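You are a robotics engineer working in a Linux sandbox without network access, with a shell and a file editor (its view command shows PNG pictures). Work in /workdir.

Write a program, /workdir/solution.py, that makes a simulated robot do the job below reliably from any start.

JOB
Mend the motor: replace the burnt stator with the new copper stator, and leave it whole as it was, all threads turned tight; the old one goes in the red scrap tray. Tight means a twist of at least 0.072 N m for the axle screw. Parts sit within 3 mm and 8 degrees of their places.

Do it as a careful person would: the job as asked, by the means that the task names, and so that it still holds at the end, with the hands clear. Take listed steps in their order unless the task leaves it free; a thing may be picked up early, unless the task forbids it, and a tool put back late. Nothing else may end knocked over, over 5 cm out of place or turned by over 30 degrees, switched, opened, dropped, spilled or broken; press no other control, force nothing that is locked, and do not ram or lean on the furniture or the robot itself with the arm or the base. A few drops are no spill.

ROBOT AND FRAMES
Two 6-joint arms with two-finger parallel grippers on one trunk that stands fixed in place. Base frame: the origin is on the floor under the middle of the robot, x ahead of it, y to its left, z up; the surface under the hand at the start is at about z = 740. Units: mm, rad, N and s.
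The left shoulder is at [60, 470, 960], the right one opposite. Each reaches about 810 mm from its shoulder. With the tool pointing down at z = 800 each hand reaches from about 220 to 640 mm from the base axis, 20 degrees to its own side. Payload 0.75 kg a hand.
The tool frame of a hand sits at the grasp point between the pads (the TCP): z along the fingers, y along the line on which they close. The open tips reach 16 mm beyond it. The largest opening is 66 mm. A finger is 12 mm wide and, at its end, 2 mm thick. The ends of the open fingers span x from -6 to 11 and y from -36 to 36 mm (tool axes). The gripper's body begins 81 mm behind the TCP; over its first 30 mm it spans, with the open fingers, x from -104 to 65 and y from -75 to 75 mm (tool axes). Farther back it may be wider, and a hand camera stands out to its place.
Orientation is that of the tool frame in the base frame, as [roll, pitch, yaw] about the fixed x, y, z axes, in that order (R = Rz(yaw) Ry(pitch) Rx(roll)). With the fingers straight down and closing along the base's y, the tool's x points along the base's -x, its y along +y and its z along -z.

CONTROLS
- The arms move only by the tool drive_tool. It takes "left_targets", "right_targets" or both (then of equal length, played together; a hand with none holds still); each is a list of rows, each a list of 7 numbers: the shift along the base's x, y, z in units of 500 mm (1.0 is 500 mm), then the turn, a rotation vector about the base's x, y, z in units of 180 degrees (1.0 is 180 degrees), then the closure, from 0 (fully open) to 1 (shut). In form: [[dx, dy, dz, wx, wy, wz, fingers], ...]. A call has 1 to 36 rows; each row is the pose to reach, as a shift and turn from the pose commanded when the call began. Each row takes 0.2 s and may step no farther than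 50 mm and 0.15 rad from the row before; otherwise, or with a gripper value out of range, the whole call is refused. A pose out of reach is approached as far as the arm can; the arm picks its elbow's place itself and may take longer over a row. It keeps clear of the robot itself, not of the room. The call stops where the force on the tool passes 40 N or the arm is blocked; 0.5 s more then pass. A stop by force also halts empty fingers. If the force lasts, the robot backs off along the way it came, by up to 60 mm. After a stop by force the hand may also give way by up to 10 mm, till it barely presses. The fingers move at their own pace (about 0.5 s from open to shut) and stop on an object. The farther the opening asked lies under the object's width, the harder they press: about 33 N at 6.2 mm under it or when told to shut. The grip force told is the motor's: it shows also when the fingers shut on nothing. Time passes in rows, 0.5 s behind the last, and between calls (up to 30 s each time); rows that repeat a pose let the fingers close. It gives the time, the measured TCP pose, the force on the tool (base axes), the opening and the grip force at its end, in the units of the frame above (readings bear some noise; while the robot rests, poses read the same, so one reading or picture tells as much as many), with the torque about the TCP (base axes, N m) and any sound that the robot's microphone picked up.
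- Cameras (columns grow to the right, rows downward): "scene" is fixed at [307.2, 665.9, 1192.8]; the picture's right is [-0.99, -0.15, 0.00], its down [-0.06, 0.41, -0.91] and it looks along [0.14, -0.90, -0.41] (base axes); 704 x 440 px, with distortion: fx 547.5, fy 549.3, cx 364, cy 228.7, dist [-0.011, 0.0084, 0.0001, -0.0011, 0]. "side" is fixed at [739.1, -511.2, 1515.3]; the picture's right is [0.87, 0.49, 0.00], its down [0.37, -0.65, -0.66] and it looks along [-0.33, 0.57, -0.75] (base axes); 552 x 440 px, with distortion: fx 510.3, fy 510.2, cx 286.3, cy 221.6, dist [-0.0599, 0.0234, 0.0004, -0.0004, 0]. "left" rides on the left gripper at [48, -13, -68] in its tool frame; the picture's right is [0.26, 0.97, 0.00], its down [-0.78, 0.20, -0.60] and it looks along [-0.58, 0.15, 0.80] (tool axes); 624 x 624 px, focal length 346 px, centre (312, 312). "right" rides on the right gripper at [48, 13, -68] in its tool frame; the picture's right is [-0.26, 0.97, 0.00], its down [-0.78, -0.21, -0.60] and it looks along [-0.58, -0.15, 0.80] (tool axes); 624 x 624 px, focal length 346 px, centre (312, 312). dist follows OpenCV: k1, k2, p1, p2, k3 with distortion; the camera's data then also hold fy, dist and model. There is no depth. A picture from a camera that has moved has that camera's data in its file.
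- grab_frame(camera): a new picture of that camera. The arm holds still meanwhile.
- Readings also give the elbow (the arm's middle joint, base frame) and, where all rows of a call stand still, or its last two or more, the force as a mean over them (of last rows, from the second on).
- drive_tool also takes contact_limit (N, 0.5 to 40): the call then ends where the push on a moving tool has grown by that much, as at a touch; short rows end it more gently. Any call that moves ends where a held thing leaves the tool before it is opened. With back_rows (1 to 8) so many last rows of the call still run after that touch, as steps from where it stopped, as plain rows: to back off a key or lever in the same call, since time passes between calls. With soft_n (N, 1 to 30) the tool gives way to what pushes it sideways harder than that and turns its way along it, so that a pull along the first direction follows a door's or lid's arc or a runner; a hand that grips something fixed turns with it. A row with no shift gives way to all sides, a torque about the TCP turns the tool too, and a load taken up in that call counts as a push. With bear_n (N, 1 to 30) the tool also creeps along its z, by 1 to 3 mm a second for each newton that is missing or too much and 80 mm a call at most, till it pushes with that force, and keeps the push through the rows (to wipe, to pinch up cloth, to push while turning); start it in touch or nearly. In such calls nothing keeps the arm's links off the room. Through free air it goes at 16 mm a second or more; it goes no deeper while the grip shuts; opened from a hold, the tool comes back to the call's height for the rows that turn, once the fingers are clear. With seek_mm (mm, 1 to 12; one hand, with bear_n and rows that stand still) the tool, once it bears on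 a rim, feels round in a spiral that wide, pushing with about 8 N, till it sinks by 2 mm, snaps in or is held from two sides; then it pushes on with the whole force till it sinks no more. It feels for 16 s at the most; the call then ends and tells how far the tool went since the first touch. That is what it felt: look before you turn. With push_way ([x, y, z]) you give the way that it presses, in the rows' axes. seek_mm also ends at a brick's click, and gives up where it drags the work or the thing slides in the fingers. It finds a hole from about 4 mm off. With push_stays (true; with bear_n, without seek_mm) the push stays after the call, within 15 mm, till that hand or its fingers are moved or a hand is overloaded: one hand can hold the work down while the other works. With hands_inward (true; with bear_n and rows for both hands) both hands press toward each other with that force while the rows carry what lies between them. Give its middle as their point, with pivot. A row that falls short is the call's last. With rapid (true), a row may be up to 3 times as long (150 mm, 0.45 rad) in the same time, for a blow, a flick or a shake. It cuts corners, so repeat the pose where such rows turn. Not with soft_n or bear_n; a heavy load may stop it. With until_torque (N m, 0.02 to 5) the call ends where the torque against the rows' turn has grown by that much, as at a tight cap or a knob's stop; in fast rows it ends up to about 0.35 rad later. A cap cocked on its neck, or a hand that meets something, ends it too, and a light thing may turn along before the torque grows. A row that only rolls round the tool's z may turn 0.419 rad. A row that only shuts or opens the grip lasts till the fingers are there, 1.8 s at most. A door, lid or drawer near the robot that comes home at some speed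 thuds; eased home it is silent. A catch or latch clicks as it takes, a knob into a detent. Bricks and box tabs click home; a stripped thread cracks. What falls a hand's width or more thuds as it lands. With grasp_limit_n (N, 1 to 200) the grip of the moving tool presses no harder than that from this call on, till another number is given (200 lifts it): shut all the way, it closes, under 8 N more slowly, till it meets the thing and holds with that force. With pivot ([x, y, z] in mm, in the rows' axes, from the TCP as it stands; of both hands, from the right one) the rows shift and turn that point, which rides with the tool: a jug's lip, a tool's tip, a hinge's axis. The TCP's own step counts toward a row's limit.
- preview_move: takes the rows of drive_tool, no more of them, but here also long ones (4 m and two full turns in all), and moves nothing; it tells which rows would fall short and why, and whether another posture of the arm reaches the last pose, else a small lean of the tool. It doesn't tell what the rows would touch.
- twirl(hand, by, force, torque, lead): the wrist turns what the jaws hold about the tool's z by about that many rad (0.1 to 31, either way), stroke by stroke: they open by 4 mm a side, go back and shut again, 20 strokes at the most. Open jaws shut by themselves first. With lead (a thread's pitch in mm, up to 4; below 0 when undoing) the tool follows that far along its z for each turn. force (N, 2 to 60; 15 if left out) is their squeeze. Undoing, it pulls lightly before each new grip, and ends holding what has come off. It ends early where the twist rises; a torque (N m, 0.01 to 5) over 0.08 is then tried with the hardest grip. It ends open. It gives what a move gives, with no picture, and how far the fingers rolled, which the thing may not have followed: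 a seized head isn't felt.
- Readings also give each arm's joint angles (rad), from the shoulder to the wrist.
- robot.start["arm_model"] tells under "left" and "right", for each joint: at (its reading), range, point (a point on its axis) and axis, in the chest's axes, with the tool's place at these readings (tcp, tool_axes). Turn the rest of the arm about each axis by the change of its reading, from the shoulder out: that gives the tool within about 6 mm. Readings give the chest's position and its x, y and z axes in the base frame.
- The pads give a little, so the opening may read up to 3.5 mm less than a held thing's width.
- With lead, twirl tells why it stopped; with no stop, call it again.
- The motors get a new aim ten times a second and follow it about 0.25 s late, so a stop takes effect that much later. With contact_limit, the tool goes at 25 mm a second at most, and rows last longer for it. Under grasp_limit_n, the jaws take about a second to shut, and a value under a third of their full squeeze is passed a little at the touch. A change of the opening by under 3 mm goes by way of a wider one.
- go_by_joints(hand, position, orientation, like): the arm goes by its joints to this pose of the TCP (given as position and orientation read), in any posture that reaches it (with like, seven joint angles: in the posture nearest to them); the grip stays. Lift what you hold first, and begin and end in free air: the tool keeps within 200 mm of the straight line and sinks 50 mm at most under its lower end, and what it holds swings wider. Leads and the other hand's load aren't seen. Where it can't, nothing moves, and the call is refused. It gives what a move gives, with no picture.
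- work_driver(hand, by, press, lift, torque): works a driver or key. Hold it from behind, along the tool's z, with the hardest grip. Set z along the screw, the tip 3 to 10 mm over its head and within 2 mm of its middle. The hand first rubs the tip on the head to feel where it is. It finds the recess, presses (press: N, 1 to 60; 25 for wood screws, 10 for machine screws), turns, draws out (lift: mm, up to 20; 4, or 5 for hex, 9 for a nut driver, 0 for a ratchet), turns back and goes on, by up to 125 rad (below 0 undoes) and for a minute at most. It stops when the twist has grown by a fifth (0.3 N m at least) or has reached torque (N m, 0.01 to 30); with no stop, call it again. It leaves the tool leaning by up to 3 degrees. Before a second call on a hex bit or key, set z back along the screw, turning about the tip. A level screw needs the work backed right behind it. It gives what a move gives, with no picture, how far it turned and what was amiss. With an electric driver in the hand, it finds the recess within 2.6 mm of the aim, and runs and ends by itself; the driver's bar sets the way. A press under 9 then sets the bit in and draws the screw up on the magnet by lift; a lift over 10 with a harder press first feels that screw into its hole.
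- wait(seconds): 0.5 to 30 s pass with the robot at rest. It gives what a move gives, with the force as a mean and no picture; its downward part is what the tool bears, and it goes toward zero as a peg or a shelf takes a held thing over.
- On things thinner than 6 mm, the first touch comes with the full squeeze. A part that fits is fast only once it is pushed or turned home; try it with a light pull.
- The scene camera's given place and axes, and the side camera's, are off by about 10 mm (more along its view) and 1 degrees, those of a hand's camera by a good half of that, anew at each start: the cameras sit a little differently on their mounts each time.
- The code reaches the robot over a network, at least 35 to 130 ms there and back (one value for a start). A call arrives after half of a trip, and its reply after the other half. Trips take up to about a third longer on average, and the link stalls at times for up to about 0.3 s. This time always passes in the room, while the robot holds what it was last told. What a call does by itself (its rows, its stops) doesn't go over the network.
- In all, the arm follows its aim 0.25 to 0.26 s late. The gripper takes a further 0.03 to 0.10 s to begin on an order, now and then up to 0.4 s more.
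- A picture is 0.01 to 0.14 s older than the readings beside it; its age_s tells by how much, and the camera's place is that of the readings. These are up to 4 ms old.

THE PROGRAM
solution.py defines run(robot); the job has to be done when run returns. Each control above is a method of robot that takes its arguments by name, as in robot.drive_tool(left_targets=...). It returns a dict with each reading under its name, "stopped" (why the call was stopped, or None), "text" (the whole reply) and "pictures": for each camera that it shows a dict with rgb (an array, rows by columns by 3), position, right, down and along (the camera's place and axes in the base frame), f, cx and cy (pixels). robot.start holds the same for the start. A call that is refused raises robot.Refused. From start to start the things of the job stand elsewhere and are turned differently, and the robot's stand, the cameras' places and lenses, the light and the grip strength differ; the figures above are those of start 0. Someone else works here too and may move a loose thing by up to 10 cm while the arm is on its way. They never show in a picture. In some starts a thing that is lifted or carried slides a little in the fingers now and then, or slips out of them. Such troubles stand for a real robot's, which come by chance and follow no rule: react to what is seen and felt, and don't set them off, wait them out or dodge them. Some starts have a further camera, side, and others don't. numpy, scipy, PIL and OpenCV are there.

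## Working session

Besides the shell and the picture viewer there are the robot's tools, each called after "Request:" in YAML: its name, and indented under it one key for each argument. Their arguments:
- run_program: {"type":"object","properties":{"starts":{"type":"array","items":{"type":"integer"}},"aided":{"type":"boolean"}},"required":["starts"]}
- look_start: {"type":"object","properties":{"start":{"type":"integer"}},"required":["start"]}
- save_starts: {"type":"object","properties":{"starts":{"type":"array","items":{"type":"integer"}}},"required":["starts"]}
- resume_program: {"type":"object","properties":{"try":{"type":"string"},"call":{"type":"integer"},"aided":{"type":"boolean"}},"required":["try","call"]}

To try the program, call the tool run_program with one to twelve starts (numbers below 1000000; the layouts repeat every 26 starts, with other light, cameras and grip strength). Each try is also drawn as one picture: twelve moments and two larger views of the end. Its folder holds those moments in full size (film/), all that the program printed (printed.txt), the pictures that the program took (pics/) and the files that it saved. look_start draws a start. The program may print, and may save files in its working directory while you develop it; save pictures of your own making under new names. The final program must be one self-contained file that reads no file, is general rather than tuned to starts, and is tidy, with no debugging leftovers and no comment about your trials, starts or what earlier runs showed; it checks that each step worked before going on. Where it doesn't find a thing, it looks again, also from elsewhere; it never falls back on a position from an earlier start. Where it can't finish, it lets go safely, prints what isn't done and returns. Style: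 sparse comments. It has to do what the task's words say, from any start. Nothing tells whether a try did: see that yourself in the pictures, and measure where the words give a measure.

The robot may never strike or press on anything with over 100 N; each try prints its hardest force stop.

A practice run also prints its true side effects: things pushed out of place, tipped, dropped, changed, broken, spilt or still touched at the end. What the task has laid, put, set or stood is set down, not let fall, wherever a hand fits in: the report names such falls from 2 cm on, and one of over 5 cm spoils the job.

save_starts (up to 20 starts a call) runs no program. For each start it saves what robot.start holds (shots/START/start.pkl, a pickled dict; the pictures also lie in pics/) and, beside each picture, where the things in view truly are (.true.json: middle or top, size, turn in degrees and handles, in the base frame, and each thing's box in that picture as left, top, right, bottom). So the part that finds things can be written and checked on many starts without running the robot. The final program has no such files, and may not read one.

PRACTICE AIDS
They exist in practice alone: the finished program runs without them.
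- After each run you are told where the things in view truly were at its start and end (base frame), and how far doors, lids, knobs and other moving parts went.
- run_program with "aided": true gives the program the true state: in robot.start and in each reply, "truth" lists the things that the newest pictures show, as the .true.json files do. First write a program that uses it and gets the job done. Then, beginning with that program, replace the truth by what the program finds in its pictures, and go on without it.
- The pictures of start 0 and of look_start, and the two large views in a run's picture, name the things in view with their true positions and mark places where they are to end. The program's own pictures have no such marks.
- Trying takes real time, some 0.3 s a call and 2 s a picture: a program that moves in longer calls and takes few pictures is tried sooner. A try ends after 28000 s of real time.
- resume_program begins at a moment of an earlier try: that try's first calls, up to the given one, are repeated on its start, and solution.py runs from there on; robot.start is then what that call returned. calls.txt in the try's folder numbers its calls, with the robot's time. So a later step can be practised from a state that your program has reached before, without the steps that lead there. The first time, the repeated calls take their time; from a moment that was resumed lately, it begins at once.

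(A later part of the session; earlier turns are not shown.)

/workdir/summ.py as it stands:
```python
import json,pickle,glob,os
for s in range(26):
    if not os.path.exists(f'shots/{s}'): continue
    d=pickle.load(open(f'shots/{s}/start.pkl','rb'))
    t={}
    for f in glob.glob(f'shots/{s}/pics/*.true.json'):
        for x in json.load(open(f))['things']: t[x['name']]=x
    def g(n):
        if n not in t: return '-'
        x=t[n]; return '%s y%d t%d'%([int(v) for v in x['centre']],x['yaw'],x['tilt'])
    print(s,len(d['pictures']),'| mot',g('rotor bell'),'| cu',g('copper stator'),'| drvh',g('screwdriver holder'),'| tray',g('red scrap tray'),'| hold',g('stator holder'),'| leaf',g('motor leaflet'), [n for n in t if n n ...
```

```bash
cd /workdir; cat src/c_arm.py src/d_things.py dbg.py e21.py
```

```text
# Per joint, rad: half the play that friction leaves about the command, and the sag under the arm's weight.
PLAY = vec(2.5, 14, 6, 4, 5, 4) / 1000
SAG = vec(0, -20, -12, 0, 3, 0) / 1000
RUN_UP = vec(6, 12, 10, 12, 12, 12) / 1000
OPEN = 66.
ROLL = 2.9


class Slipped(Trouble):
    pass


class Arm:
    """One arm. Poses count from the top of the motor's plate, under the axle (the site), and are true ones:
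    the readings are corrected by the joint offsets that the pictures reveal."""

    def __init__(self, robot, hand, state):
        self.robot, self.hand, self.state = robot, hand, state
        self.side = 1 if hand == 'left' else -1
        self.chain = Chain(robot.start['arm_model'][hand], np.array(robot.start['chest position']))
        self.site = np.eye(3), vec(0, 0, 750)
        self.offsets, self.sag, self.heading = np.zeros(6), SAG.copy(), np.zeros(6)
        self.aim, self.in_step, self.closure = self.q, False, 0.
        self.load = self.held = None
        self.views = []
        picture = robot.start['pictures'][hand]
        given, (p, R) = Shot(picture), self.read_pose()
        self.given_mount = self.mount = R.T @ given.R, R.T @ (given.t - p)
        self.balance = white_balance(picture)
        self.mount_known = False
        self.measure_mount(picture)

    def reading(self, name):
        return self.state[f'{self.hand}_{name}']

    def read_pose(self):
        return np.array(self.reading('position'), float), Rotation.from_euler('xyz', self.reading('orientation')).as_matrix()

    def to_site(self, p, R=np.eye(3)):
        return (p - self.site[1]) @ self.site[0], self.site[0].T @ R

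    def from_site(self, p, R):
        return p @ self.site[0].T + self.site[1], self.site[0] @ R

    def place(self, q):
        return self.to_site(*self.chain.forward(q + self.offsets)[:2])

    @property
    def q(self):
        return self.chain.inverse(*self.read_pose(), np.array(self.reading('joint angles'))[JOINTS])

    @property
    def pose(self):
        return self.place(self.q)

    @property
    def p(self):
        return self.pose[0]

    @property
    def R(self):
        return self.pose[1]

    @property
    def width(self):
        return self.reading('gripper_width')

    def slack(self, p, R):
        return self.chain.slack(*self.from_site(p, R))

    def outward(self, p):
        """The yaw that looks from the shoulder toward p."""
        return azimuth(p - self.to_site(self.chain.shoulder)[0])

    def joints_for(self, p, R, near=None):
        return self.chain.inverse(*self.from_site(p, R), (self.q if near is None else near) + self.offsets) - self.offsets

    def note(self, reply):
        self.state.update({k: v for k, v in reply.items() if k.startswith(('left_', 'right_'))})
        return reply

    def jump(self, q):
        """Go by the joints, which also makes the commanded pose known exactly."""
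        aim = q + self.sag
        p, R, _ = self.chain.forward(aim)
        try:
            reply = self.note(self.robot.go_by_joints(hand=self.hand, position=p.tolist(), like=np.insert(aim, 2, 0).tolist(),
                                                      orientation=Rotation.from_matrix(R).as_euler('xyz').tolist()))
        except self.robot.Refused:
            return
        self.in_step = not reply['stopped']
        self.aim = aim if self.in_step else self.q + self.sag

    def play(self, aims, closures=None, **options):
        """Send joint aims as rows of drive_tool; a step that is too long for a row is split."""
        closures = [self.closure] * len(aims) if closures is None else closures
        steps, last = [], self.aim
        for aim, closure in zip(aims, closures):
            (p0, R0, _), (p1, R1, _) = self.chain.forward(last), self.chain.forward(aim)
            if self.in_step and np.abs(aim - last)[:5].max() < 1e-9:
                parts = int(abs(aim[5] - last[5]) / .415) + 1
            else:
                parts = int(max(norm(p1 - p0) / 44, norm(rotvec(R1 @ R0.T)) / .14, np.abs(aim - last).max() / .3)) + 1
            steps += [(last + (aim - last) * i / parts, closure) for i in range(1, parts + 1)]
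            last = aim
        while steps:
            (p0, R0, _), rows = self.chain.forward(self.aim), []
            for aim, closure in steps[:36]:
                p, R, _ = self.chain.forward(aim)
                rows.append([*((p - p0) / 500).tolist(), *(rotvec(R @ R0.T) / np.pi).tolist(), float(closure)])
            reply = self.note(self.robot.drive_tool(**{self.hand + '_targets': rows}, **options))
            self.aim, self.closure, steps = aim, closure, steps[36:]
            if reply['stopped'] or 'bear_n' in options:
                self.aim, self.in_step, steps = self.q + self.sag, False, []
            if self.load and self.width < self.load.width - 8:
                lost, self.load = self.load, None
                raise Slipped(f'the {lost.name} slipped out of the fingers')
        return not reply['stopped']

    def follow(self, poses):
        qs = [self.q]
        for p, R in poses:
            qs.append(self.joints_for(p, R, qs[-1]))
        return qs

    def line(self, p, R, step):
        """Joint angles along the straight line to a pose, both ends included."""
        p0, R0 = self.pose
        turn = rotvec(R @ R0.T)
        count = int(max(norm(p - p0) / step, norm(turn) / .13)) + 1
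        return self.follow((p0 + s * (p - p0), rot(s * turn) @ R0) for s in np.arange(1, count + 1) / count)

    def lead(self, qs):
        """Aims that take the joints through these angles in spite of sag and friction."""
        aims = []
        for before, q in zip(qs, qs[1:]):
            self.heading = np.where(np.abs(q - before) > 4e-4, np.sign(q - before), self.heading)
            aims.append(q + self.sag + self.heading * PLAY)
        return aims

    def learn(self, q, gain):
        self.sag = self.sag + gain * np.clip(q - self.q, -.03, .03)

    def move(self, p, R, step=40., **options):
        return self.play(self.lead(self.line(p, R, step)), **options)

    def land(self, p, R, side=.5, height=1., tries=6, rise=12., worst=30.):
        """Come down on a pose till it is met; friction repeats only when each joint arrives the same way."""
        goal, sag = self.joints_for(p, R), self.sag
        back = self.joints_for(p + rise * UP, R, goal) - goal
        back = np.where(np.abs(back) > RUN_UP / 2, np.sign(back), 1) * np.maximum(np.abs(back), RUN_UP)
        for i in range(tries):
            free = self.play(self.lead(self.line(p + rise * UP, R, 25)[:-1] + [goal + back * s for s in (1, 1, .6, .25, 0)]))
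            miss = self.p - p
            if not free or miss[2] > worst:
                self.sag = sag
                return False
            self.learn(goal, (.8, .6, .5)[min(i, 2)])
            if norm(miss[:2]) < side and abs(miss[2]) < height:
                break
        return norm(miss[:2]) < 2 * side and abs(miss[2]) < 2 * height

    def grip(self, width):
        return self.play([self.aim], [float(np.clip(1 - width / OPEN, 0, 1))])

    def roll(self, angle, **options):
        return self.play([np.r_[self.aim[:5], angle]], **options)

    def relax(self):
        """Take off whatever push the command still holds."""
        self.heading = np.zeros(6)
        self.play([self.q + self.sag])

    def measure_mount(self, picture):
        R, t, share = find_mount(picture, *self.given_mount, self.width)
        if share > .85:
            self.mount, self.mount_known = (R, t), True

    def look(self):
        picture = self.robot.grab_frame(camera=self.hand)['pictures'][self.hand]
        if not self.mount_known and self.width > OPEN - 3:
            self.measure_mount(picture)
        shot = Shot(picture, balance=self.balance)
        shot.q = self.q
        self.place_camera(shot)
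        cover_fingers(shot, *self.pose, self.width)
        return shot

    def place_camera(self, shot):
        p, R = self.place(shot.q)
        shot.R, shot.t = R @ self.mount[0], p + R @ self.mount[1]

    def calibrate(self, shot, fit):
        """Work out the joint offsets and the site anew, with one more view of the motor."""
        p, R = self.place(shot.q)
        noise = np.diag(vec(.4, .4, .5, .002, .002, .003) ** 2)
        weight = np.linalg.inv(np.linalg.inv(fit.information + np.diag(vec(1, 1, 1, 100, 100, 100) * 1e-3)) + noise)
        axes = np.kron(np.eye(2), self.site[0])
        self.views.append((shot.q, R.T @ fit.R, R.T @ (fit.t - p), axes @ weight @ axes.T))
        for _ in range(3):
            H = np.diag(np.r_[[1 / .04 ** 2] * 6, 1e-6, 1e-6, 1 / 3 ** 2, 1e-3])
            b = H @ np.r_[self.offsets, 0, 0, self.site[1][2] - 750, 0]
            for q, R_seen, t_seen, weight in self.views:
                p, R, J = self.chain.forward(q + self.offsets)
                e = np.r_[p + R @ t_seen - self.site[1], rotvec(R @ R_seen @ self.site[0].T)]
                A = np.c_[J, -np.eye(6)[:, [0, 1, 2, 5]]]
                A[:3, :6] += np.cross(J[3:].T, R @ t_seen).T
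                H, b = H + A.T @ weight @ A, b + A.T @ weight @ e
            x = -np.linalg.solve(H, b)
            self.offsets = self.offsets + x[:6]
            self.site = spin(x[9]) @ self.site[0], self.site[1] + x[6:9]


TABLE = -10.
PLATE = (44.1, 59.)


def plate_outline(eye, top=71.):
    edge = frame(*PLATE, 0)
    return only(edge, turned_away(edge, eye) & ~behind(edge[0], eye, 26.5, 18, top))


def motor_outline(eye):
    bell, washer = ring(24.05, 58), ring(8.8, 67.1, 36)
    return joined(plate_outline(eye), only(bell, turned_away(bell, eye) & ~behind(bell[0], eye, 9.5, 58, 71)),
                  only(washer, turned_away(washer, eye) & ~behind(washer[0], eye, 5, 67, 71)))


def spot_motor(shot, yaws):
    """The best fit of the whole motor to any blue patch of the bell's size."""
    best = None
    for top, area, _ in shot.blobs('blue', 56):
        if 900 < area < 3600:
            guesses = [(*best_shift(shot, motor_outline, spin(yaw), top * [1, 1, 0], grid((12, 12, 0), 2)), yaw) for yaw in yaws]
            for t, _, yaw in sorted(guesses, key=lambda g: -g[1])[:3]:
                fit = fit_outline(shot, motor_outline, spin(yaw), t, [20, 20, 20, .1, .1, .1], (10, 7, 5, 3, 2, 1.5, 1.5))
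                if fit.share > .6 and fit.count > (best.count if best else 55):
                    best = fit
    return best


import pickle, builtins, time, os, sys, types, traceback
np.set_printoptions(precision=2, suppress=True, linewidth=190)
LOG = []
_f = open('out.txt', 'w')
def print(*a, **k):
    builtins.print(*a, **k, file=_f, flush=True)
class Spy:
    def __init__(s, robot):
        global SPY
        SPY = s; s.r = robot; s.start = robot.start; s.Refused = robot.Refused; s.known = {}; s.n = 0; s.t = 0; s.take(robot.start)
    def take(s, r):
        s.t = r.get('t', s.t)
        for t in r.get('truth') or []:
            if 'centre' in t: s.known[t['name']] = dict(t, n=s.n)
    def __getattr__(s, name):
        f = getattr(s.r, name)
        def g(**k):
            s.n += 1
            try: r = f(**k)
            except s.Refused as e:
                print('  #%d %s REFUSED' % (s.n, name), e); raise
            s.take(r)
            extra = [l for l in r['text'].split('\n') if not l.startswith(('left_', 'right_', 'chest', 't:', 'taken', 'right joints', 'left joints'))]
            if extra or r['stopped']: print('  #%d %.0fs %s' % (s.n, s.t, name), {a: b for a, b in k.items() if 'targets' not in a and name != 'go_by_joints'}, r['stopped'], extra)
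            return r
        return g
    def thing(s, name): return s.known.get(name)
    def show(s, *names):
        for n in names:
            t = s.thing(n); print('      TRUE', n, t and (t['centre'], t['yaw'], t['tilt'], s.n - t['n']))
TAG = ['']
_look = Arm.look
def _lk(self):
    s = _look(self); s.log = dict(n=SPY.n, hand=self.hand, tag=TAG[0], R=s.R, t=s.t, q=s.q, w=self.width, pose=self.pose, site=self.site, balance=self.balance,
        truth={k: (v['centre'], v['yaw'], v['tilt']) for k, v in SPY.known.items()}, mount=self.mount, offsets=self.offsets, time=SPY.t); LOG.append(s.log); return s
Arm.look = _lk
_pc = Arm.place_camera
def _pc2(self, s):
    _pc(self, s)
    if hasattr(s, 'log'): s.log.update(R=s.R, t=s.t, pose=self.place(s.q), site=self.site)
Arm.place_camera = _pc2
_land = Arm.land
def _l(self, p, R, **k):
    n = SPY.n; r = _land(self, p, R, **k); print('      land', r, SPY.n - n, 'at', p, 'miss', self.p - p, np.degrees(rotvec(self.R @ R.T)), 'sag', (self.sag * 1000).round(0)); return r
Arm.land = _l
def dump():
    pickle.dump(LOG, open('log.pkl', 'wb'))
def run(robot):
    try: main(Spy(robot))
    except Exception: print(traceback.format_exc())
    finally: dump()
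def main(robot):
    t0 = time.time()
    state = dict(robot.start); a, l = Arm(robot, 'right', state), Arm(robot, 'left', state)
    print('start', t0, a.mount_known, l.mount_known, a.balance)
    l.jump(l.joints_for(*l.to_site(vec(300, 400, 1020), facing(0))))
    shots = []; TAG[0] = 'tour'
    for x, y, yaw in ((300, -330, 0), (440, -230, 0), (300, -120, .3), (300, -10, 1)):
        p, R = a.to_site(vec(x, y, 1000), facing(yaw))
        if a.in_step: a.move(p, R)
        else: a.jump(a.joints_for(p, R))
        shots.append(a.look())
    fits = [spot_motor(s, np.arange(-1.5, 1.6, .1)) for s in shots]
    print([f and (round(f.share, 2), f.count, f.t, np.degrees(rotvec(f.R))) for f in fits])
    best = max((f for f in fits if f), key=lambda f: f.count)
    a.site = spin(azimuth(best.R[:, 0])), a.site[1] + best.t * [1, 1, 0]
    def use(s):
        a.place_camera(s); f = spot_motor(s, (-.1, 0, .1)); print('view', f and (round(f.share, 2), f.count, f.t, np.degrees(rotvec(f.R))))
        if f: a.calibrate(s, f); print('   ', a.site[1], np.degrees(a.offsets))
    for s in shots: use(s)
    h = a.outward(np.zeros(3)); TAG[0] = 'survey'
    for d, yaw, lean in (([-70, 0, 190], -.6, .1), ([-100, 20, 175], -.2, .3), ([-25, 0, 180], -1.2, 0), ([-10, 0, 120], -.6, 0)):
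        R = facing(h + yaw, lean); p = spin(h) @ vec(*d)
        while a.slack(p, R) < 8: p = p - spin(h)[:, 0] * 3
        a.move(p, R); shots.append(a.look()); use(shots[-1])
    for s in shots: a.place_camera(s)
    a.move(a.p * [1, 1, 0] + [0, 0, 190] - spin(h)[:, 0] * 40, a.R)
    m = np.array(robot.thing('rotor bell')['centre']) * [1, 1, 0] + [0, 0, 750]
    c = np.array(robot.thing('copper stator')['centre']) - m; TAG[0] = 'copper'
    h = a.outward(c)
    for z, yaw in ((95, 0), (75, -.8), (75, .5)):
        for lean in np.arange(0, .65, .1):
            R = facing(h + yaw, lean); p = c - R[:, 2] * z
            if a.slack(p, R) > 8:
                if norm(c[:2]) < 110: p[2] = max(p[2], 100)
                if a.slack(p, R) < 5: continue
                if z == 95: a.move(np.r_[p[:2] - spin(h)[:2, 0] * 30, 185], R)
                a.move(p, R); a.look(); break
    a.move(a.p * [1, 1, 0] + [0, 0, 190] - spin(h)[:, 0] * 60, a.R)
    print('end', time.time() - t0, robot.t)
```

```bash
cd /workdir; cat src/d_motor.py; echo ------; cat dev/common.py dev/sheet.py dev/shape.py dev/v2.py dev/v3.py; echo -----; cat old/x_common.py; ls old/src; python3 summ.py
```

```text
PLATE = (44.1, 59.)


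def plate_outline(eye, top=71.):
    edge = frame(*PLATE, 0)
    return only(edge, turned_away(edge, eye) & ~behind(edge[0], eye, 26.5, 18, top))


def whole_motor_outline(eye):
    bell, washer = ring(24.05, 58), ring(8.8, 67.1, 36)
    return joined(plate_outline(eye), only(bell, turned_away(bell, eye) & ~behind(bell[0], eye, 9.5, 58, 71)),
                  only(washer, turned_away(washer, eye) & ~behind(washer[0], eye, 5, 67, 71)))


class Survey:
    """Joint offsets of one arm and the motor's place, from that arm's views of the motor."""

    def __init__(self, arm, R, t):
        self.arm, self.R, self.t, self.views = arm, R, t, []

    def add(self, shot, fit):
        p, R = self.arm.chain.forward(shot.q + self.arm.offsets)[:2]
        noise = np.diag(vec(.4, .4, .5, .002, .002, .003) ** 2)
        weight = np.linalg.inv(np.linalg.inv(fit.information + np.diag(vec(1, 1, 1, 100, 100, 100) * 1e-3)) + noise)
        self.views.append((shot.q, R.T @ fit.R, R.T @ (fit.t - p), weight))
        for _ in range(3):
            H = np.diag(np.r_[[1 / .04 ** 2] * 6, 1e-6, 1e-6, 1 / 3 ** 2, 1e-3])
            b = H @ np.r_[self.arm.offsets, 0, 0, self.t[2] - 750, 0]
            for q, R_seen, t_seen, weight in self.views:
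                p, R, J = self.arm.chain.forward(q + self.arm.offsets)
                e = np.r_[p + R @ t_seen - self.t, rotvec(R @ R_seen @ self.R.T)]
                A = np.c_[J, -np.eye(6)[:, [0, 1, 2, 5]]]
                A[:3, :6] += np.cross(J[3:].T, R @ t_seen).T
                H, b = H + A.T @ weight @ A, b + A.T @ weight @ e
            x = -np.linalg.solve(H, b)
            self.arm.offsets = self.arm.offsets + x[:6]
            self.t, self.R = self.t + x[6:9], spin(x[9]) @ self.R


def acquire(shot, R, t):
    best = None
    for turn in (-.12, -.06, 0, .06, .12):
        t1, score = best_shift(shot, whole_motor_outline, spin(turn) @ R, t, grid((30, 30, 0), 1.5))
        if best is None or score > best[0]:
            best = score, spin(turn) @ R, t1
    return fit_outline(shot, whole_motor_outline, best[1], best[2], [20, 20, 20, .1, .1, .1], (10, 7, 5, 3, 2, 1.5, 1.5))
------
import glob,pickle,sys,json,os
import numpy as np
for f in sorted(glob.glob('/workdir/src/*.py')): exec(compile(open(f).read(),f,'exec'))
np.set_printoptions(precision=2,suppress=True,linewidth=190)
def start(n): return pickle.load(open('/workdir/shots/%d/start.pkl'%n,'rb'))
def chain(n,hand='right'):
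    d=start(n); return Chain(d['arm_model'][hand],np.array(d['chest position']))
def truth(n):
    t={}
    for f in glob.glob('/workdir/shots/%d/pics/*.true.json'%n):
        for x in json.load(open(f))['things']: t[x['name']]=x
    return t
def rundir(run):
    if run=='-': return sorted(glob.glob('/workdir/runs/*'))[-1]
    g=glob.glob('/workdir/runs/'+run) or glob.glob('/workdir/runs/'+run+'*'); return sorted(g)[0]
def log(run):
    d=rundir(run); L=pickle.load(open(d+'/log.pkl','rb'))
    F=sorted((f for f in glob.glob(d+'/pics/*.png') if not os.path.basename(f).startswith('000')),key=lambda f:int(os.path.basename(f).split('_')[0]))
    if L and 'rgb' not in L[0]:
        for e,f in zip(L[::-1],F[::-1]): e['file']=f
        if len(F)!=len(L): print('pictures',len(F),'log',len(L))
    return L
def shot_of(d):
    if 'rgb' in d:
        s=Shot(dict(rgb=d['rgb'],f=345.6,cx=312,cy=312),d['R'],d['t'],white_balance(d)); s.covered=np.unpackbits(d['covered']).reshape(624,624); return s
    j=json.load(open(d['file'][:-4]+'.json'))
    s=Shot(dict(rgb=cv2.imread(d['file'])[...,::-1],f=j['f'],cx=j['cx'],cy=j['cy']),d['R'],d['t'],d['balance']); cover_fingers(s,*d['pose'],d['w']); s.q=d['q']; return s
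def nice(s,gamma=.7): return (255*(np.clip(s.image,0,255)/255.)**gamma).astype(np.uint8)
def crop(s,c,half,size=300,marks=(),text=''):
    x0,y0=np.asarray(c)-half; k=size/(2*half); M=np.array([[k,0,-x0*k],[0,k,-y0*k]])
    im=cv2.warpAffine(nice(s),M,(size,size),flags=cv2.INTER_CUBIC)
    for u in marks: cv2.circle(im,tuple(np.round((u-[x0,y0])*k).astype(int).tolist()),1 if size>=400 else 0,(0,255,0),-1)
    cv2.putText(im,text,(3,14),0,.45,(255,255,0),1); return im
def sheet(ims,cols,name='/workdir/m.png'):
    ims=list(ims)
    while len(ims)%cols: ims.append(ims[0]*0)
    cv2.imwrite(name,np.vstack([np.hstack(ims[i:i+cols]) for i in range(0,len(ims),cols)])[...,::-1])
def rel(d,name):
    m=np.array(d['motor'] if 'motor' in d else d['truth']['rotor bell'][0])*[1,1,0]+[0,0,750]; return np.array(d['truth'][name][0])-m
exec(open('/workdir/dev/common.py').read())
# sheet.py run cols size cx,cy,half indices/tags
L=log(sys.argv[1]);cols=int(sys.argv[2]);size=int(sys.argv[3]);cx,cy,half=map(int,sys.argv[4].split(','))
idx=[]
for a in sys.argv[5:]:
    if a.lstrip('-').isdigit(): idx.append(int(a))
    elif a[0]=='#': idx+=[i for i,d in enumerate(L) if d['n']==int(a[1:])]
    elif ':' in a: idx+=list(range(len(L)))[slice(*[int(v) if v else None for v in a.split(':')])]
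    else: idx+=[i for i,d in enumerate(L) if a in d['tag']]
sheet([crop(shot_of(L[i]),(cx,cy),half,size,L[i].get('marks',()),'%d #%s %s'%(i,L[i].get('n'),L[i]['tag'])) for i in idx or range(len(L))],cols)
exec(open('/workdir/dev/common.py').read())
from scipy.optimize import least_squares
def seg(a,b,n):
    a,b=vec(*a),vec(*b); return a+np.linspace(0,1,n)[:,None]*(b-a), np.tile(unit(b-a),(n,1))
def around(e,n):
    return joined(*[(e[0]@spin(k*2*np.pi/n).T,e[1]@spin(k*2*np.pi/n).T) for k in range(n)])
def stator(k):
    return dict(hub=ring(k['rh'],0,30),bore=ring(k['rb'],0,18),
      side=around(joined(seg((11,-k['w1'],k['zw']),(17,-k['w2'],k['zw']),3),seg((17,k['w2'],k['zw']),(11,k['w1'],k['zw']),3)),12),
      outer=around(seg((k['ro'],-2.5,k['zo']),(k['ro'],2.5,k['zo']),3),12),
      top=around(seg((k['rt'],-3,k['zt']),(k['rt'],3,k['zt']),3),12), bottom=around(seg((k['rt'],-3,k['zb']),(k['rt'],3,k['zb']),3),12))
def stator_vis(g,eye):
    v={n:np.ones(len(e[0]),bool) for n,e in g.items()}
    v['top']=turned_away(g['top'],eye); v['bottom']=~turned_away(g['bottom'],eye); v['outer']=~turned_away(g['outer'],eye)
    return v
def bundle(model,vis,K,items,reaches=(3,2,1.5,1.5),fixed=()):
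    names=[n for n in K if n not in fixed]
    for reach in reaches:
        obs=[]
        for it in items:
            s,R,t=it[:3]; g=model(K); v=vis(g,(s.t-t)@R); m=np.concatenate([v[n] for n in g]); lab=np.concatenate([[n]*len(g[n][0]) for n in g]); P,T=joined(*g.values())
            p,n=s.across(P@R.T+t,T@R.T); off,st=s.edges(p,n,reach); m&=s.sees(p)&(st>2); obs.append((m,p+off[:,None]*n,n,lab,st))
        def res(x,split=False):
            k=dict(K); k.update(zip(names,x)); P=joined(*model(k).values())[0]; out=[]
            for i,(it,(m,goal,n,lab,st)) in enumerate(zip(items,obs)):
                y=x[len(names)+6*i:][:6]; R=rot(y[3:])@it[1]; t=it[2]+y[:3]
                out.append(((it[0].project(P@R.T+t)-goal)*n).sum(1)[m])
                if not split: out.append(y/[20,20,20,1,1,1]); 
                if not split and len(it)>3: out.append(np.repeat(np.r_[(t[2]-it[3])/1.5,(tilt(R)-it[4])/.02 if it[4] else R[0,2]/.01,0 if it[4] else R[1,2]/.01]*.1,10))
            return out if split else np.concatenate(out)
        x=least_squares(res,np.r_[[K[n] for n in names],np.zeros(6*len(items))],loss='cauchy',f_scale=reach/4,max_nfev=12,x_scale='jac').x
        e=res(x,True); K.update(zip(names,x))
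        for i,it in enumerate(items): y=x[len(names)+6*i:][:6]; it[1]=rot(y[3:])@it[1]; it[2]=it[2]+y[:3]
    print({n:round(float(v),2) for n,v in K.items()})
    lab=np.concatenate([o[3][o[0]] for o in obs]); st=np.concatenate([o[4][o[0]] for o in obs]); e=np.concatenate(e)
    for n in dict.fromkeys(lab): print('  ',n,'n',(lab==n).sum(),'mad %.2f'%np.median(np.abs(e[lab==n])),'in %.2f'%(np.abs(e[lab==n])<.9).mean(),'strength %.0f'%np.median(st[lab==n]))
def marks(model,vis,K,it):
    s,R,t=it[:3]; g=model(K); v=vis(g,(s.t-t)@R); P=np.vstack([g[n][0][v[n]] for n in g]); return s.project(P@R.T+t)
exec(open('/workdir/dev/shape.py').read())
K=dict(rh=7.8,rb=4.3,w1=1.8,w2=3.1,zw=-.6,ro=18.4,zo=-2,zt=-1.5,zb=-15,rt=19.3)
inside=around((np.array([[r,y*r/17,-1.5] for r in (10,13,16,18) for y in (-2,0,2)]),np.zeros((12,3))),12)[0]
outside=np.vstack([around((np.array([[r,0,-1.5] for r in (13,16,18)])@spin(np.pi/12).T,np.zeros((3,3))),12)[0],ring(21.5,-1.5,36)[0],ring(6.3,0,24)[0]])
items=[]
for run in ('027_start12','028_start2','028_start3','028_start5','028_start8','028_start20','028_start25'):
    for d in log(run):
        if d['tag']!='copper': continue
        s=shot_of(d); c=rel(d,'copper stator')
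        O=cv2.GaussianBlur((s.image[...,0]-s.image[...,2])/(s.image.sum(2)+30),(0,0),1).clip(0,.3)
        t0=min(s.blobs('copper',c[2]+7,5),key=lambda b:norm(b[0]-c)+(b[1]<500)*1000)[0]
        best=(-1,); T=np.radians(d['truth']['copper stator'][2])
        ray=unit(t0-s.t); sh=grid((2,2,0),1.)
        for tl,az in ([(T,b) for b in np.arange(0,6.28,.2)] if T else [(0,0)]):
            for yaw in np.arange(0,.52,.06):
                R=rot([tl*np.cos(az),tl*np.sin(az),0])@spin(yaw)
                sc=sample(O,s.project((inside@R.T+t0)[None]+sh[:,None])).mean(1)-sample(O,s.project((outside@R.T+t0)[None]+sh[:,None])).mean(1)
                if sc.max()>best[0]: best=sc.max(),R,t0+sh[sc.argmax()]
        items.append([s,best[1],best[2],c[2]+8.5*np.cos(T)-(.5 if not T else 0),T]); (run,round(best[0],3),np.degrees(between(UP,best[1][:,2])),d['truth']['copper stator'][1:],best[2]-c)
bundle(stator,stator_vis,K,items,(3,2,2,1.5,1.5))
for it in items: print(np.degrees(between(UP,it[1][:,2])),np.degrees(tilt(it[1])).round(1),it[2]-8.5*it[1][:,2], np.degrees(azimuth(it[1][:,0]))%30)
sheet([crop(it[0],it[0].project(it[2]),30*346/norm(it[2]-it[0].t),400,marks(stator,stator_vis,K,it)) for it in items[::2][:9]],3)
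exec(open('/workdir/dev/shape.py').read())
c=vec(473.68,-155.15,748.71)
A,B,C=log('013'),log('015'),log('014')
def moved(e,d): return e[0]+d,e[1]
def bell(k):
    h=ring(k['rh'],0,12); return dict(rim=ring(k['r'],0,72),near=ring(k['rn'],0,36),holes=around(moved(h,[0,k['d'],0]),6),farholes=around(moved(ring(k['rf'],0,12),[0,k['d'],0]),6),band=ring(k['rb'],k['zb'],48),foot=ring(k['rb'],-32,48))
def bell_vis(g,eye):
    hid=lambda e: behind(e[0],eye,10,0,9)|behind(e[0],eye,6,9,19)
    return dict(rim=turned_away(g['rim'],eye)&~hid(g['rim']),near=~turned_away(g['near'],eye),holes=~turned_away(g['holes'],eye)&~hid(g['holes']),farholes=turned_away(g['farholes'],eye)&~hid(g['farholes']),band=~turned_away(g['band'],eye),foot=~turned_away(g['foot'],eye))
K=dict(r=24.05,rn=23.6,rh=4.6,rf=4.6,d=15,rb=24.3,zb=-9)
items=[[shot_of(A[i]),np.eye(3),c+[0,0,58],c[2]+58,0] for i in (0,1,2,3,4,5,6)]+[[shot_of(B[i]),np.eye(3),c+[0,0,58],c[2]+58,0] for i in (12,13)]+[[shot_of(B[i]),np.eye(3),c+[-40.5,100,21],c[2]+21,0] for i in (7,8)]
for it in items:
    out=lambda eye:(lambda g:(lambda v:joined(*[only(g[n],v[n]) for n in ('rim','holes')]))(bell_vis(g,eye)))(bell(K))
    it[2]=best_shift(it[0],out,it[1],it[2],grid((5,5,0),.5))[0]
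bundle(bell,bell_vis,K,items,(6,4,3,2,1.5))
for it in items: print(np.degrees(rotvec(it[1])),it[2]-c)
ims=[crop(it[0],it[0].project(it[2]-[0,0,5]),34*346/norm(it[2]-it[0].t),420,marks(bell,bell_vis,K,it)) for it in [items[i] for i in (4,5,10)]]
def bearing(k):
    return dict(rim=ring(k['r'],k['z'],40),out=ring(k['ro'],k['zr'],36),inn=ring(k['ri'],k['zr'],30),bore=ring(k['rb'],0,20),foot=ring(k['r'],k['zf'],40))
def bearing_vis(g,eye):
    v={n:np.ones(len(e[0]),bool) for n,e in g.items()}; v['rim']=turned_away(g['rim'],eye); v['foot']=~turned_away(g['foot'],eye); return v
K=dict(r=10.5,z=-.5,ro=8.6,ri=6.5,zr=-.2,rb=4.3,zf=-10.5)
items=[[shot_of(A[i]),np.eye(3),c+[0,0,53],c[2]+53,0] for i in (9,10,11)]+[[shot_of(A[12]),np.eye(3),c+[-1.2,-.9,107],c[2]+107,0],[shot_of(B[3]),np.eye(3),c+[0,-2.6,121],c[2]+121,0],[shot_of(B[4]),np.eye(3),c+[1,.3,75.5],c[2]+75.5,0]]+[[shot_of(d),np.eye(3),c+[-94,45.5,.7],c[2]+.7,0] for d in (A[13],B[0],B[1])]
for it in items:
    it[2]=best_shift(it[0],lambda eye:joined(bearing(K)['out'],bearing(K)['inn']),it[1],it[2],grid((4,4,0),.3))[0]
bundle(bearing,bearing_vis,K,items,(4,3,2,1.5))
for it in items: print(np.degrees(rotvec(it[1])),it[2]-c)
ims+=[crop(it[0],it[0].project(it[2]-[0,0,3]),16*346/norm(it[2]-it[0].t),420,marks(bearing,bearing_vis,K,it)) for it in [items[i] for i in (1,3,7)]]
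ims+=[crop(shot_of(d),(312,h),w,420) for d,h,w in ((C[1],250,120),(C[2],330,120),(C[3],290,140))]
sheet(ims,3)
-----
import os, sys, types
_G = globals()
def _reg():
    m = types.ModuleType(_G['__name__']); m.__dict__.update(_G); sys.modules[_G['__name__']] = m
HIST = []
_play = Arm.play
def _p(self, aims, closures=None, **o):
    r = _play(self, aims, closures, **o)
    HIST.append((self.hand, self.aim.copy(), self.q, np.r_[self.reading('contact_force'), self.reading('torque')], self.heading.copy(), self.sag.copy(), self.state['t']))
    return r
Arm.play = _p
_land = Arm.land
def _l(self, p, R, **k):
    t = self.state['t']; n = len(HIST); r = _land(self, p, R, **k); print('   land', r, len(HIST) - n, 'miss', self.p - p, np.degrees(rotvec(self.R @ R.T)), 'sag', (self.sag * 1000).round(0), '%.1fs' % (self.state['t'] - t)); return r
Arm.land = _l
def save(robot, tag, *objs):
    _reg()
    for o in objs:
        if hasattr(o, 'robot'): o.robot = None
    pickle.dump((robot.n, objs), open('state_%s.pkl' % tag, 'wb')); print('SAVED', tag, 'call', robot.n)
    for o in objs:
        if hasattr(o, 'robot'): o.robot = robot
def load(robot, path):
    _reg(); robot = Spy(robot); robot.n, objs = pickle.load(open(path, 'rb'))
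    for o in objs:
        if hasattr(o, 'robot'): o.robot = robot
    return (robot, *objs)
def setup(robot):
    robot = Spy(robot); state = {k: v for k, v in robot.start.items() if k.startswith(('left_', 'right_'))}
    a, l = Arm(robot, 'right', state), Arm(robot, 'left', state)
    print(a.calibrate_camera(robot.start['pictures']['right']), l.calibrate_camera(robot.start['pictures']['left']))
    l.jump(vec(330, 330, 1000), facing(0))
    m = np.array(robot.thing('rotor bell')['centre']); m[2] = 750
    S = Survey(a, np.eye(3), m)
    a.jump(np.r_[a.p[:2], 1000], facing(0))
    for i, (d, yaw, lean) in enumerate((([-50, -30, 200], 0, .1), ([-90, -40, 150], .3, .25), ([-20, -30, 160], -.5, -.05), ([-10, 0, 115], 0, 0))):
        a.move(S.t + d, facing(yaw, lean)); s = a.look()
        f = acquire(s, S.R, S.t); print('view', f.share, f.count, f.t - S.t, np.degrees(rotvec(f.R @ S.R.T)))
        S.add(s, f); print('   ', S.t, np.degrees(a.offsets))
    return robot, a, l, S
def check(a, S, outline, tag=''):
    s = a.look(); f = fit_outline(s, outline, S.R, S.t, [1.5, 1.5, 1.5, .003, .003, .01]); keep(s, tag, mt=f.t, mR=f.R, p=a.p, Rt=a.R, w=a.width)
    print('check', tag, '%.2f' % f.share, f.count, f.t - S.t, np.degrees(rotvec(f.R @ S.R.T)), 'tcp', a.p - f.t, 'F', a.reading('contact_force')); return f
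def finish():
    dump(); pickle.dump(HIST, open('hist.pkl', 'wb'))
a_geom.py
b_edges.py
c_arm.py
d_motor.py
0 4 | mot [515, -150, 792] y-90 t0 | cu [549, -199, 759] y110 t0 | drvh [397, -406, 768] y-129 t0 | tray [397, 100, 756] y-106 t0 | hold [530, 65, 749] y-90 t0 | leaf - []
1 4 | mot [465, -150, 792] y-90 t0 | cu [356, -189, 749] y160 t0 | drvh [389, -303, 768] y-113 t0 | tray [340, 75, 756] y-105 t0 | hold [480, 65, 749] y-90 t0 | leaf [764, -214, 873] y-79 t0 []
2 4 | mot [465, -50, 792] y-90 t0 | cu [527, -3, 754] y79 t16 | drvh [405, -256, 768] y-61 t0 | tray [350, 138, 756] y-114 t0 | hold [480, 165, 749] y-90 t0 | leaf [730, -150, 873] y-102 t0 []
3 4 | mot [415, -150, 792] y-90 t0 | cu [378, -125, 759] y11 t0 | drvh [379, -358, 768] y-128 t0 | tray [321, -13, 756] y-86 t0 | hold [430, 65, 749] y-90 t0 | leaf [674, -211, 873] y-97 t0 []
4 4 | mot [515, -200, 792] y-90 t0 | cu [389, -235, 749] y-105 t0 | drvh [506, -399, 768] y-123 t0 | tray [396, 90, 756] y-111 t0 | hold [530, 15, 749] y-90 t0 | leaf [760, -281, 873] y-74 t0 []
5 4 | mot [515, -100, 792] y-90 t0 | cu [475, -102, 759] y-109 t0 | drvh [428, -205, 768] y-54 t0 | tray [381, 55, 756] y-81 t0 | hold [530, 115, 749] y-90 t0 | leaf - []
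6 4 | mot [515, -100, 792] y-90 t0 | cu [540, -235, 749] y57 t0 | drvh [597, -371, 768] y-66 t0 | tray [412, 165, 756] y-80 t0 | hold [530, 115, 749] y-90 t0 | leaf - []
7 4 | mot [465, -150, 792] y-90 t0 | cu [399, -210, 749] y122 t0 | drvh [526, -352, 768] y-72 t0 | tray [364, 79, 756] y-71 t0 | hold [480, 65, 749] y-90 t0 | leaf [724, -210, 873] y-80 t0 []
8 4 | mot [565, -200, 792] y-90 t0 | cu [567, -31, 755] y7 t18 | drvh [576, -355, 768] y-91 t0 | tray [450, -39, 756] y-104 t0 | hold [587, 19, 749] y-79 t0 | leaf [740, -70, 873] y-90 t0 []
9 4 | mot [465, -100, 792] y-90 t0 | cu [328, -88, 749] y-114 t0 | drvh [461, -299, 768] y-90 t0 | tray [318, 121, 756] y-87 t0 | hold [480, 115, 749] y-90 t0 | leaf - []
10 4 | mot [465, -100, 792] y-90 t0 | cu [590, -126, 749] y10 t0 | drvh [366, -273, 768] y-80 t0 | tray [347, 217, 756] y-57 t0 | hold [480, 115, 749] y-90 t0 | leaf - []
11 4 | mot [515, -150, 792] y-90 t0 | cu [588, -191, 749] y131 t0 | drvh [424, -290, 768] y-54 t0 | tray [364, 58, 756] y-101 t0 | hold [530, 65, 749] y-90 t0 | leaf - []
12 4 | mot [465, -100, 792] y-90 t0 | cu [403, -77, 754] y91 t16 | drvh [555, -258, 768] y-82 t0 | tray [335, 96, 756] y-77 t0 | hold [480, 115, 749] y-90 t0 | leaf - []
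13 4 | mot [465, -100, 792] y-90 t0 | cu [364, -11, 749] y-157 t0 | drvh [347, -320, 768] y-110 t0 | tray [348, 138, 756] y-56 t0 | hold [480, 115, 749] y-90 t0 | leaf [707, -120, 873] y-71 t0 []
14 4 | mot [465, -100, 792] y-90 t0 | cu [483, 187, 749] y150 t0 | drvh [389, -356, 768] y-82 t0 | tray [358, 172, 756] y-95 t0 | hold [480, 115, 749] y-90 t0 | leaf [666, -51, 873] y-94 t0 []
15 4 | mot [465, -50, 792] y-90 t0 | cu [355, 87, 749] y31 t0 | drvh [547, -226, 768] y-95 t0 | tray [324, 247, 756] y-113 t0 | hold [480, 165, 749] y-90 t0 | leaf [737, 10, 873] y-97 t0 []
16 4 | mot [465, -200, 792] y-90 t0 | cu [366, -80, 755] y167 t18 | drvh [525, -414, 768] y-71 t0 | tray [342, 69, 756] y-110 t0 | hold [414, -70, 749] y-100 t0 | leaf - []
17 4 | mot [465, -100, 792] y-90 t0 | cu [590, -57, 749] y78 t0 | drvh [564, -290, 768] y-63 t0 | tray [334, -69, 756] y64 t0 | hold [480, 115, 749] y-90 t0 | leaf - []
18 4 | mot [515, -200, 792] y-90 t0 | cu [451, -152, 754] y6 t15 | drvh [401, -434, 768] y-52 t0 | tray [390, 112, 756] y-96 t0 | hold [530, 15, 749] y-90 t0 | leaf - []
19 4 | mot [465, -100, 792] y-90 t0 | cu [549, -135, 749] y111 t0 | drvh [475, -281, 768] y-75 t0 | tray [351, 99, 756] y-78 t0 | hold [480, 115, 749] y-90 t0 | leaf [750, -175, 873] y-105 t0 []
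20 4 | mot [465, -200, 792] y-90 t0 | cu [370, -54, 757] y-50 t26 | drvh [504, -430, 768] y-50 t0 | tray [369, 118, 756] y-72 t0 | hold [381, -92, 749] y-56 t0 | leaf [692, -116, 873] y-86 t0 []
21 4 | mot [415, -50, 792] y-90 t0 | cu [519, -136, 749] y5 t0 | drvh [420, -331, 768] y-120 t0 | tray [318, 127, 756] y-94 t0 | hold [430, 165, 749] y-90 t0 | leaf [708, 43, 873] y-76 t0 []
22 4 | mot [515, -150, 792] y-90 t0 | cu [549, -42, 749] y8 t0 | drvh [533, -343, 768] y-68 t0 | tray [370, 38, 756] y-110 t0 | hold [530, 65, 749] y-90 t0 | leaf [809, -215, 873] y-92 t0 []
23 4 | mot [515, -100, 792] y-90 t0 | cu [410, 202, 749] y-146 t0 | drvh [568, -348, 768] y-80 t0 | tray [359, 47, 756] y-100 t0 | hold [530, 115, 749] y-90 t0 | leaf - []
24 4 | mot [465, -50, 792] y-90 t0 | cu [524, 73, 749] y111 t0 | drvh [458, -227, 768] y-103 t0 | tray [338, 225, 756] y-71 t0 | hold [480, 165, 749] y-90 t0 | leaf - []
25 4 | mot [515, -200, 792] y-90 t0 | cu [606, -170, 749] y34 t0 | drvh [397, -450, 768] y-68 t0 | tray [370, -14, 756] y-98 t0 | hold [530, 15, 749] y-90 t0 | leaf - []
```

```bash
cd /workdir; cat old/e19.py old/e18.py old/e16.py old/e13.py old/e14.py; cat shots/0/pics/000_scene.true.json | head -c 2500; ls runs
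```

```text
def run(robot):
    try: main(robot)
    finally: finish()
def main(robot):
    robot, a, l, S, g1, R1, ax = load(robot, '/workdir/runs/021_start1/state_over.pkl')
    c = S.t + [.4, -.2, -.8]; L = 838 - 744.7
    def snap(tag):
        s = a.look(); keep(s, tag, p=a.p, Rt=a.R, w=a.width, mt=S.t, mR=S.R, truth=robot.truth); print('snap', tag, a.p - c, np.degrees(between(a.R[:, 2], -UP)), 'j6 %.2f' % a.q[5], a.width, a.reading('contact_force'), a.reading('torque'))
    def still(n=4):
        T = []
        for i in range(n): a.note(robot.wait(seconds=.5)); T.append(a.reading('torque')[2])
        return '%.3f +-%.3f lag %.1f' % (np.mean(T), np.std(T), 1000 * (a.aim[5] - a.q[5]))
    a.shift([0, 0, 10]); a.roll(-2.8); R = a.R; R = rot(between(R[:, 2], -UP)) @ R; snap('rolled')
    p = c + [0, 0, 71 + L]
    a.land(p + [0, 0, 3], R, side=.4); snap('over'); robot.show('yellow screwdriver')
    a.move(p - [0, 0, 3], R, step=2); snap('touch'); q = a.joints_for(p - [0, 0, 2 + 10], R); a.play([q + a.sag]); snap('press')
    j0 = a.aim[5]
    for d in np.arange(1, 50) * .11:
        r = a.roll(j0 + d); t = robot.thing('axle screw'); u = robot.thing('yellow screwdriver')
        print('  %.0f' % np.degrees(d), still(), a.p - p, a.reading('contact_force')[2], a.width, 'screw', t['yaw'], 'driver', u['yaw'], u['tilt'], robot.thing('brass cup washer')['yaw'])
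        if r['stopped']: break
    snap('end')
def run(robot):
    try: main(robot)
    finally: finish()
def main(robot):
    robot, a, l, S, g1, R1, ax = load(robot, '/workdir/runs/021_start1/state_over.pkl')
    c = S.t + [.4, -.2, -.8]; L = 838 - 744.7
    def snap(tag):
        s = a.look(); keep(s, tag, p=a.p, Rt=a.R, w=a.width, mt=S.t, mR=S.R, truth=robot.truth); print('snap', tag, a.p - c, np.degrees(between(a.R[:, 2], -UP)), 'j6 %.2f' % a.q[5], a.width, a.reading('contact_force'), a.reading('torque'))
    for T in (.08, .12, .16, .22, .3, .45):
        t0 = a.state['t']; r = a.note(robot.work_driver(hand='right', by=4, press=10, lift=4, torque=T)); print('T', T, '%.0fs' % (r['t'] - t0), {k: v for k, v in r.items() if not k.startswith(('left', 'right', 'chest', 'text', 'truth', 'pictures'))})
        snap('T%.2f' % T); robot.show('axle screw', 'yellow screwdriver')
        a.aim = a.q + a.sag; a.shift([0, 0, 16], step=6); a.jump(c + [0, 0, 71 + 25 + L], DOWN); a.land(c + [0, 0, 71 + 6 + L], DOWN, side=.8); snap('over')
def run(robot):
    try: main(robot)
    finally: finish()
def main(robot):
    robot, a, l, S, p, R0 = load(robot, '/workdir/runs/017_start1/state_seated.pkl')
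    c = S.t + [.4, -.2, -.8]; print('c', c, S.R, a.offsets)
    def snap(tag):
        s = a.look(); keep(s, tag, p=a.p, Rt=a.R, w=a.width, mt=S.t, mR=S.R, truth=robot.truth); print('snap', tag, a.p, a.width)
    a.grip(24, grasp_limit_n=200); a.sag = vec(0, -21, -7, 1, 2, -1) / 1000; a.jump(c + [0, 0, 108], R0); a.grip(66)
    a.shift([-20, -20, 90]); a.roll(.6)
    d = c + S.R @ vec(381 - 465, -322 + 150, 0)
    for i, (o, yaw, lean) in enumerate((([0, 0, 200], 0, 0), ([0, 0, 200], np.radians(-23), 0), ([-60, 0, 200], 0, 0), ([-110, 0, 170], 0, .3), ([-140, 0, 110], 0, .6), ([-110, 0, 200], 0, .3), ([0, 60, 200], -1.57, 0), ([0, 110, 170], -1.57, .2))):
        a.move(d + o, facing(yaw, lean)); snap('d%d' % i)
    a.move(d + [0, 0, 200], facing(np.radians(-23)))
    robot.show('yellow screwdriver', 'screwdriver holder')
    save(robot, 'driver', a, l, S)
def run(robot):
    try: main(robot)
    finally: finish()
def main(robot):
    robot, a, l, S = load(robot, '/workdir/runs/012_start1/state_s8.pkl')
    c = S.t + [.4, -.2, -.8]
    def snap(tag):
        s = a.look(); keep(s, tag, p=a.p, Rt=a.R, w=a.width, mt=S.t, mR=S.R, truth=robot.truth); t = robot.thing('axle screw'); print('snap', tag, t['centre'], t['yaw'], t['tilt'])
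    def still():
        a.play([a.aim] * 4); return np.array([a.reading('torque')[2], 1000 * (a.aim[5] - a.q[5])])
    a.grip(22); a.move(c + [0, 0, 100]); a.roll(-2.9); R0 = a.R; R0 = rot(between(R0[:, 2], -UP)) @ R0
    p = c + [0, 0, 85] - 1.5 * R0[:, 0]; a.land(p, R0); q = a.joints_for(p, R0)
    for i in range(9):
        a.play([np.r_[(q + a.sag)[:5], -2.9]]); snap('s%d' % i)
        a.grip(0, grasp_limit_n=8); print(i, 'w', a.width, a.reading('finger_force'), 'miss', a.p - p, a.state['t'])
        T = []
        for j6 in (0, 2.9):
            a.roll(j6); T.append(still())
        print('     T', *T, 'miss', a.p - p)
        a.grip(22); a.roll(-2.9); a.learn(q, .5, vec(1, 1, 1, 1, 1, 0))
    snap('seated'); save(robot, 'seated', a, l, S, p, R0)
    for force in (8, 12, 18, 25, 200):
        a.play([np.r_[(q + a.sag)[:5], -2.9]])
        a.grip(0, grasp_limit_n=force); print('force', force, 'w', a.width, a.reading('finger_force'), 'miss', a.p - p)
        for d in (.03, .06, .1, .15, .2, .3, .5, .8):
            a.roll(-2.9 + d); print('     ', d, still())
        a.grip(22); snap('f%d' % force)
def run(robot):
    try: main(robot)
    finally: finish()
def main(robot):
    robot, a, l, S, p, R0 = load(robot, '/workdir/runs/017_start1/state_seated.pkl')
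    c = S.t + [.4, -.2, -.8]
    def snap(tag):
        s = a.look(); keep(s, tag, p=a.p, Rt=a.R, w=a.width, mt=S.t, mR=S.R, truth=robot.truth); t = robot.thing('axle screw'); print('snap', tag, t['centre'], t['yaw'], t['tilt'])
    def still():
        r = a.note(robot.wait(seconds=2)); return np.array([a.reading('torque')[2], 1000 * (a.aim[5] - a.q[5])])
    a.grip(24, grasp_limit_n=200); a.sag = vec(0, -21, -7, 1, 2, -1) / 1000; a.jump(c + [0, 0, 110], R0)
    p = c + [0, 0, 85] - 3 * R0[:, 0]; a.land(p, R0); snap('a'); a.grip(13)
    for z in (1, 2, 3, 4, 5):
        a.move(p - [0, 0, z], R0); print('down', z, a.p - p, a.reading('contact_force'))
    snap('b'); print([still() for _ in range(5)])
    a.grip(0); print('w', a.width, a.reading('finger_force'), a.p - p); snap('c'); j0 = a.aim[5]
    for d in np.arange(1, 25) * .07:
        r = a.roll(j0 + d); s = still(); t = robot.thing('axle screw'); print('  %.2f' % d, s, a.p - p, a.width, t['yaw'], robot.thing('brass cup washer')['yaw'])
        if r['stopped']: break
    snap('d'); a.grip(22); snap('e')
{"time_s": 0.0, "things": [{"name": "copper stator", "centre": [549.0, -199.0, 759.0], "size": [40.0, 40.0, 17.0], "yaw": 110.0, "tilt": 0, "foot_top_z": [750.0, 767.0], "box": [298, 220, 307, 237]}, {"name": "ball bearing", "centre": [515.0, -150.0, 798.0], "size": [21.0, 21.0, 11.0], "yaw": -90.0, "tilt": 0, "foot_top_z": [792.0, 803.0]}, {"name": "rotor bell", "centre": [515.0, -150.0, 792.0], "size": [49.0, 49.0, 32.0], "yaw": -90.0, "tilt": 0, "foot_top_z": [776.0, 808.0], "box": [306, 209, 336, 239]}, {"name": "brass cup washer", "centre": [515.0, -150.0, 812.0], "size": [17.0, 17.0, 9.0], "yaw": -90.0, "tilt": 0, "foot_top_z": [808.0, 817.0], "box": [315, 209, 326, 217]}, {"name": "axle screw", "centre": [515.0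, -150.0, 811.0], "size": [9.0, 9.0, 20.0], "yaw": -90.0, "tilt": 0, "foot_top_z": [801.0, 821.0], "box": [317, 207, 323, 211]}, {"name": "burnt stator", "centre": [515.0, -150.0, 784.0], "size": [40.0, 40.0, 17.0], "yaw": -90.0, "tilt": 0, "foot_top_z": [775.0, 792.0]}, {"name": "scrap", "top": [397.0, 100.0, 744.0], "size": [124.0, 94.0], "yaw": -106.0}, {"name": "yellow screwdriver", "centre": [385.0, -422.0, 824.0], "size": [28.0, 24.0, 156.0], "yaw": -129.0, "tilt": 2, "foot_top_z": [746.0, 902.0], "box": [405, 123, 419, 173]}, {"name": "screwdriver holder", "centre": [397.0, -406.0, 768.0], "size": [100.0, 64.0, 56.0], "yaw": -129.0, "tilt": 0, "foot_top_z": [740.0, 796.0], "box": [376, 168, 431, 209]}, {"name": "red scrap tray", "centre": [397.0, 100.0, 756.0], "size": [130.0, 100.0, 32.0], "yaw": -106.0, "tilt": 0, "foot_top_z": [740.0, 772.0], "box": [309, 294, 421, 388]}, {"name": "stator holder", "centre": [530.0, 65.0, 749.0], "size": [64.0, 64.0, 18.0], "yaw": -90.0, "tilt": 0, "foot_top_z": [740.0, 758.0], "box": [245, 302, 304, 337]}]}003_start1
004_start1
005_start1
005_start21
005_start4
006_start1
006_start4
007_start1
008_start14
008_start5
009_start1
010_start1
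011_start1
012_start1
013_start1
014_start1
015_start1
016_start1
017_start1
018_start1
019_start1
020_start1
021_start1
022_start1
023_start1
024_start1
025_start1
027_start12
028_start0
028_start14
028_start2
028_start20
028_start25
028_start3
028_start5
028_start8
```

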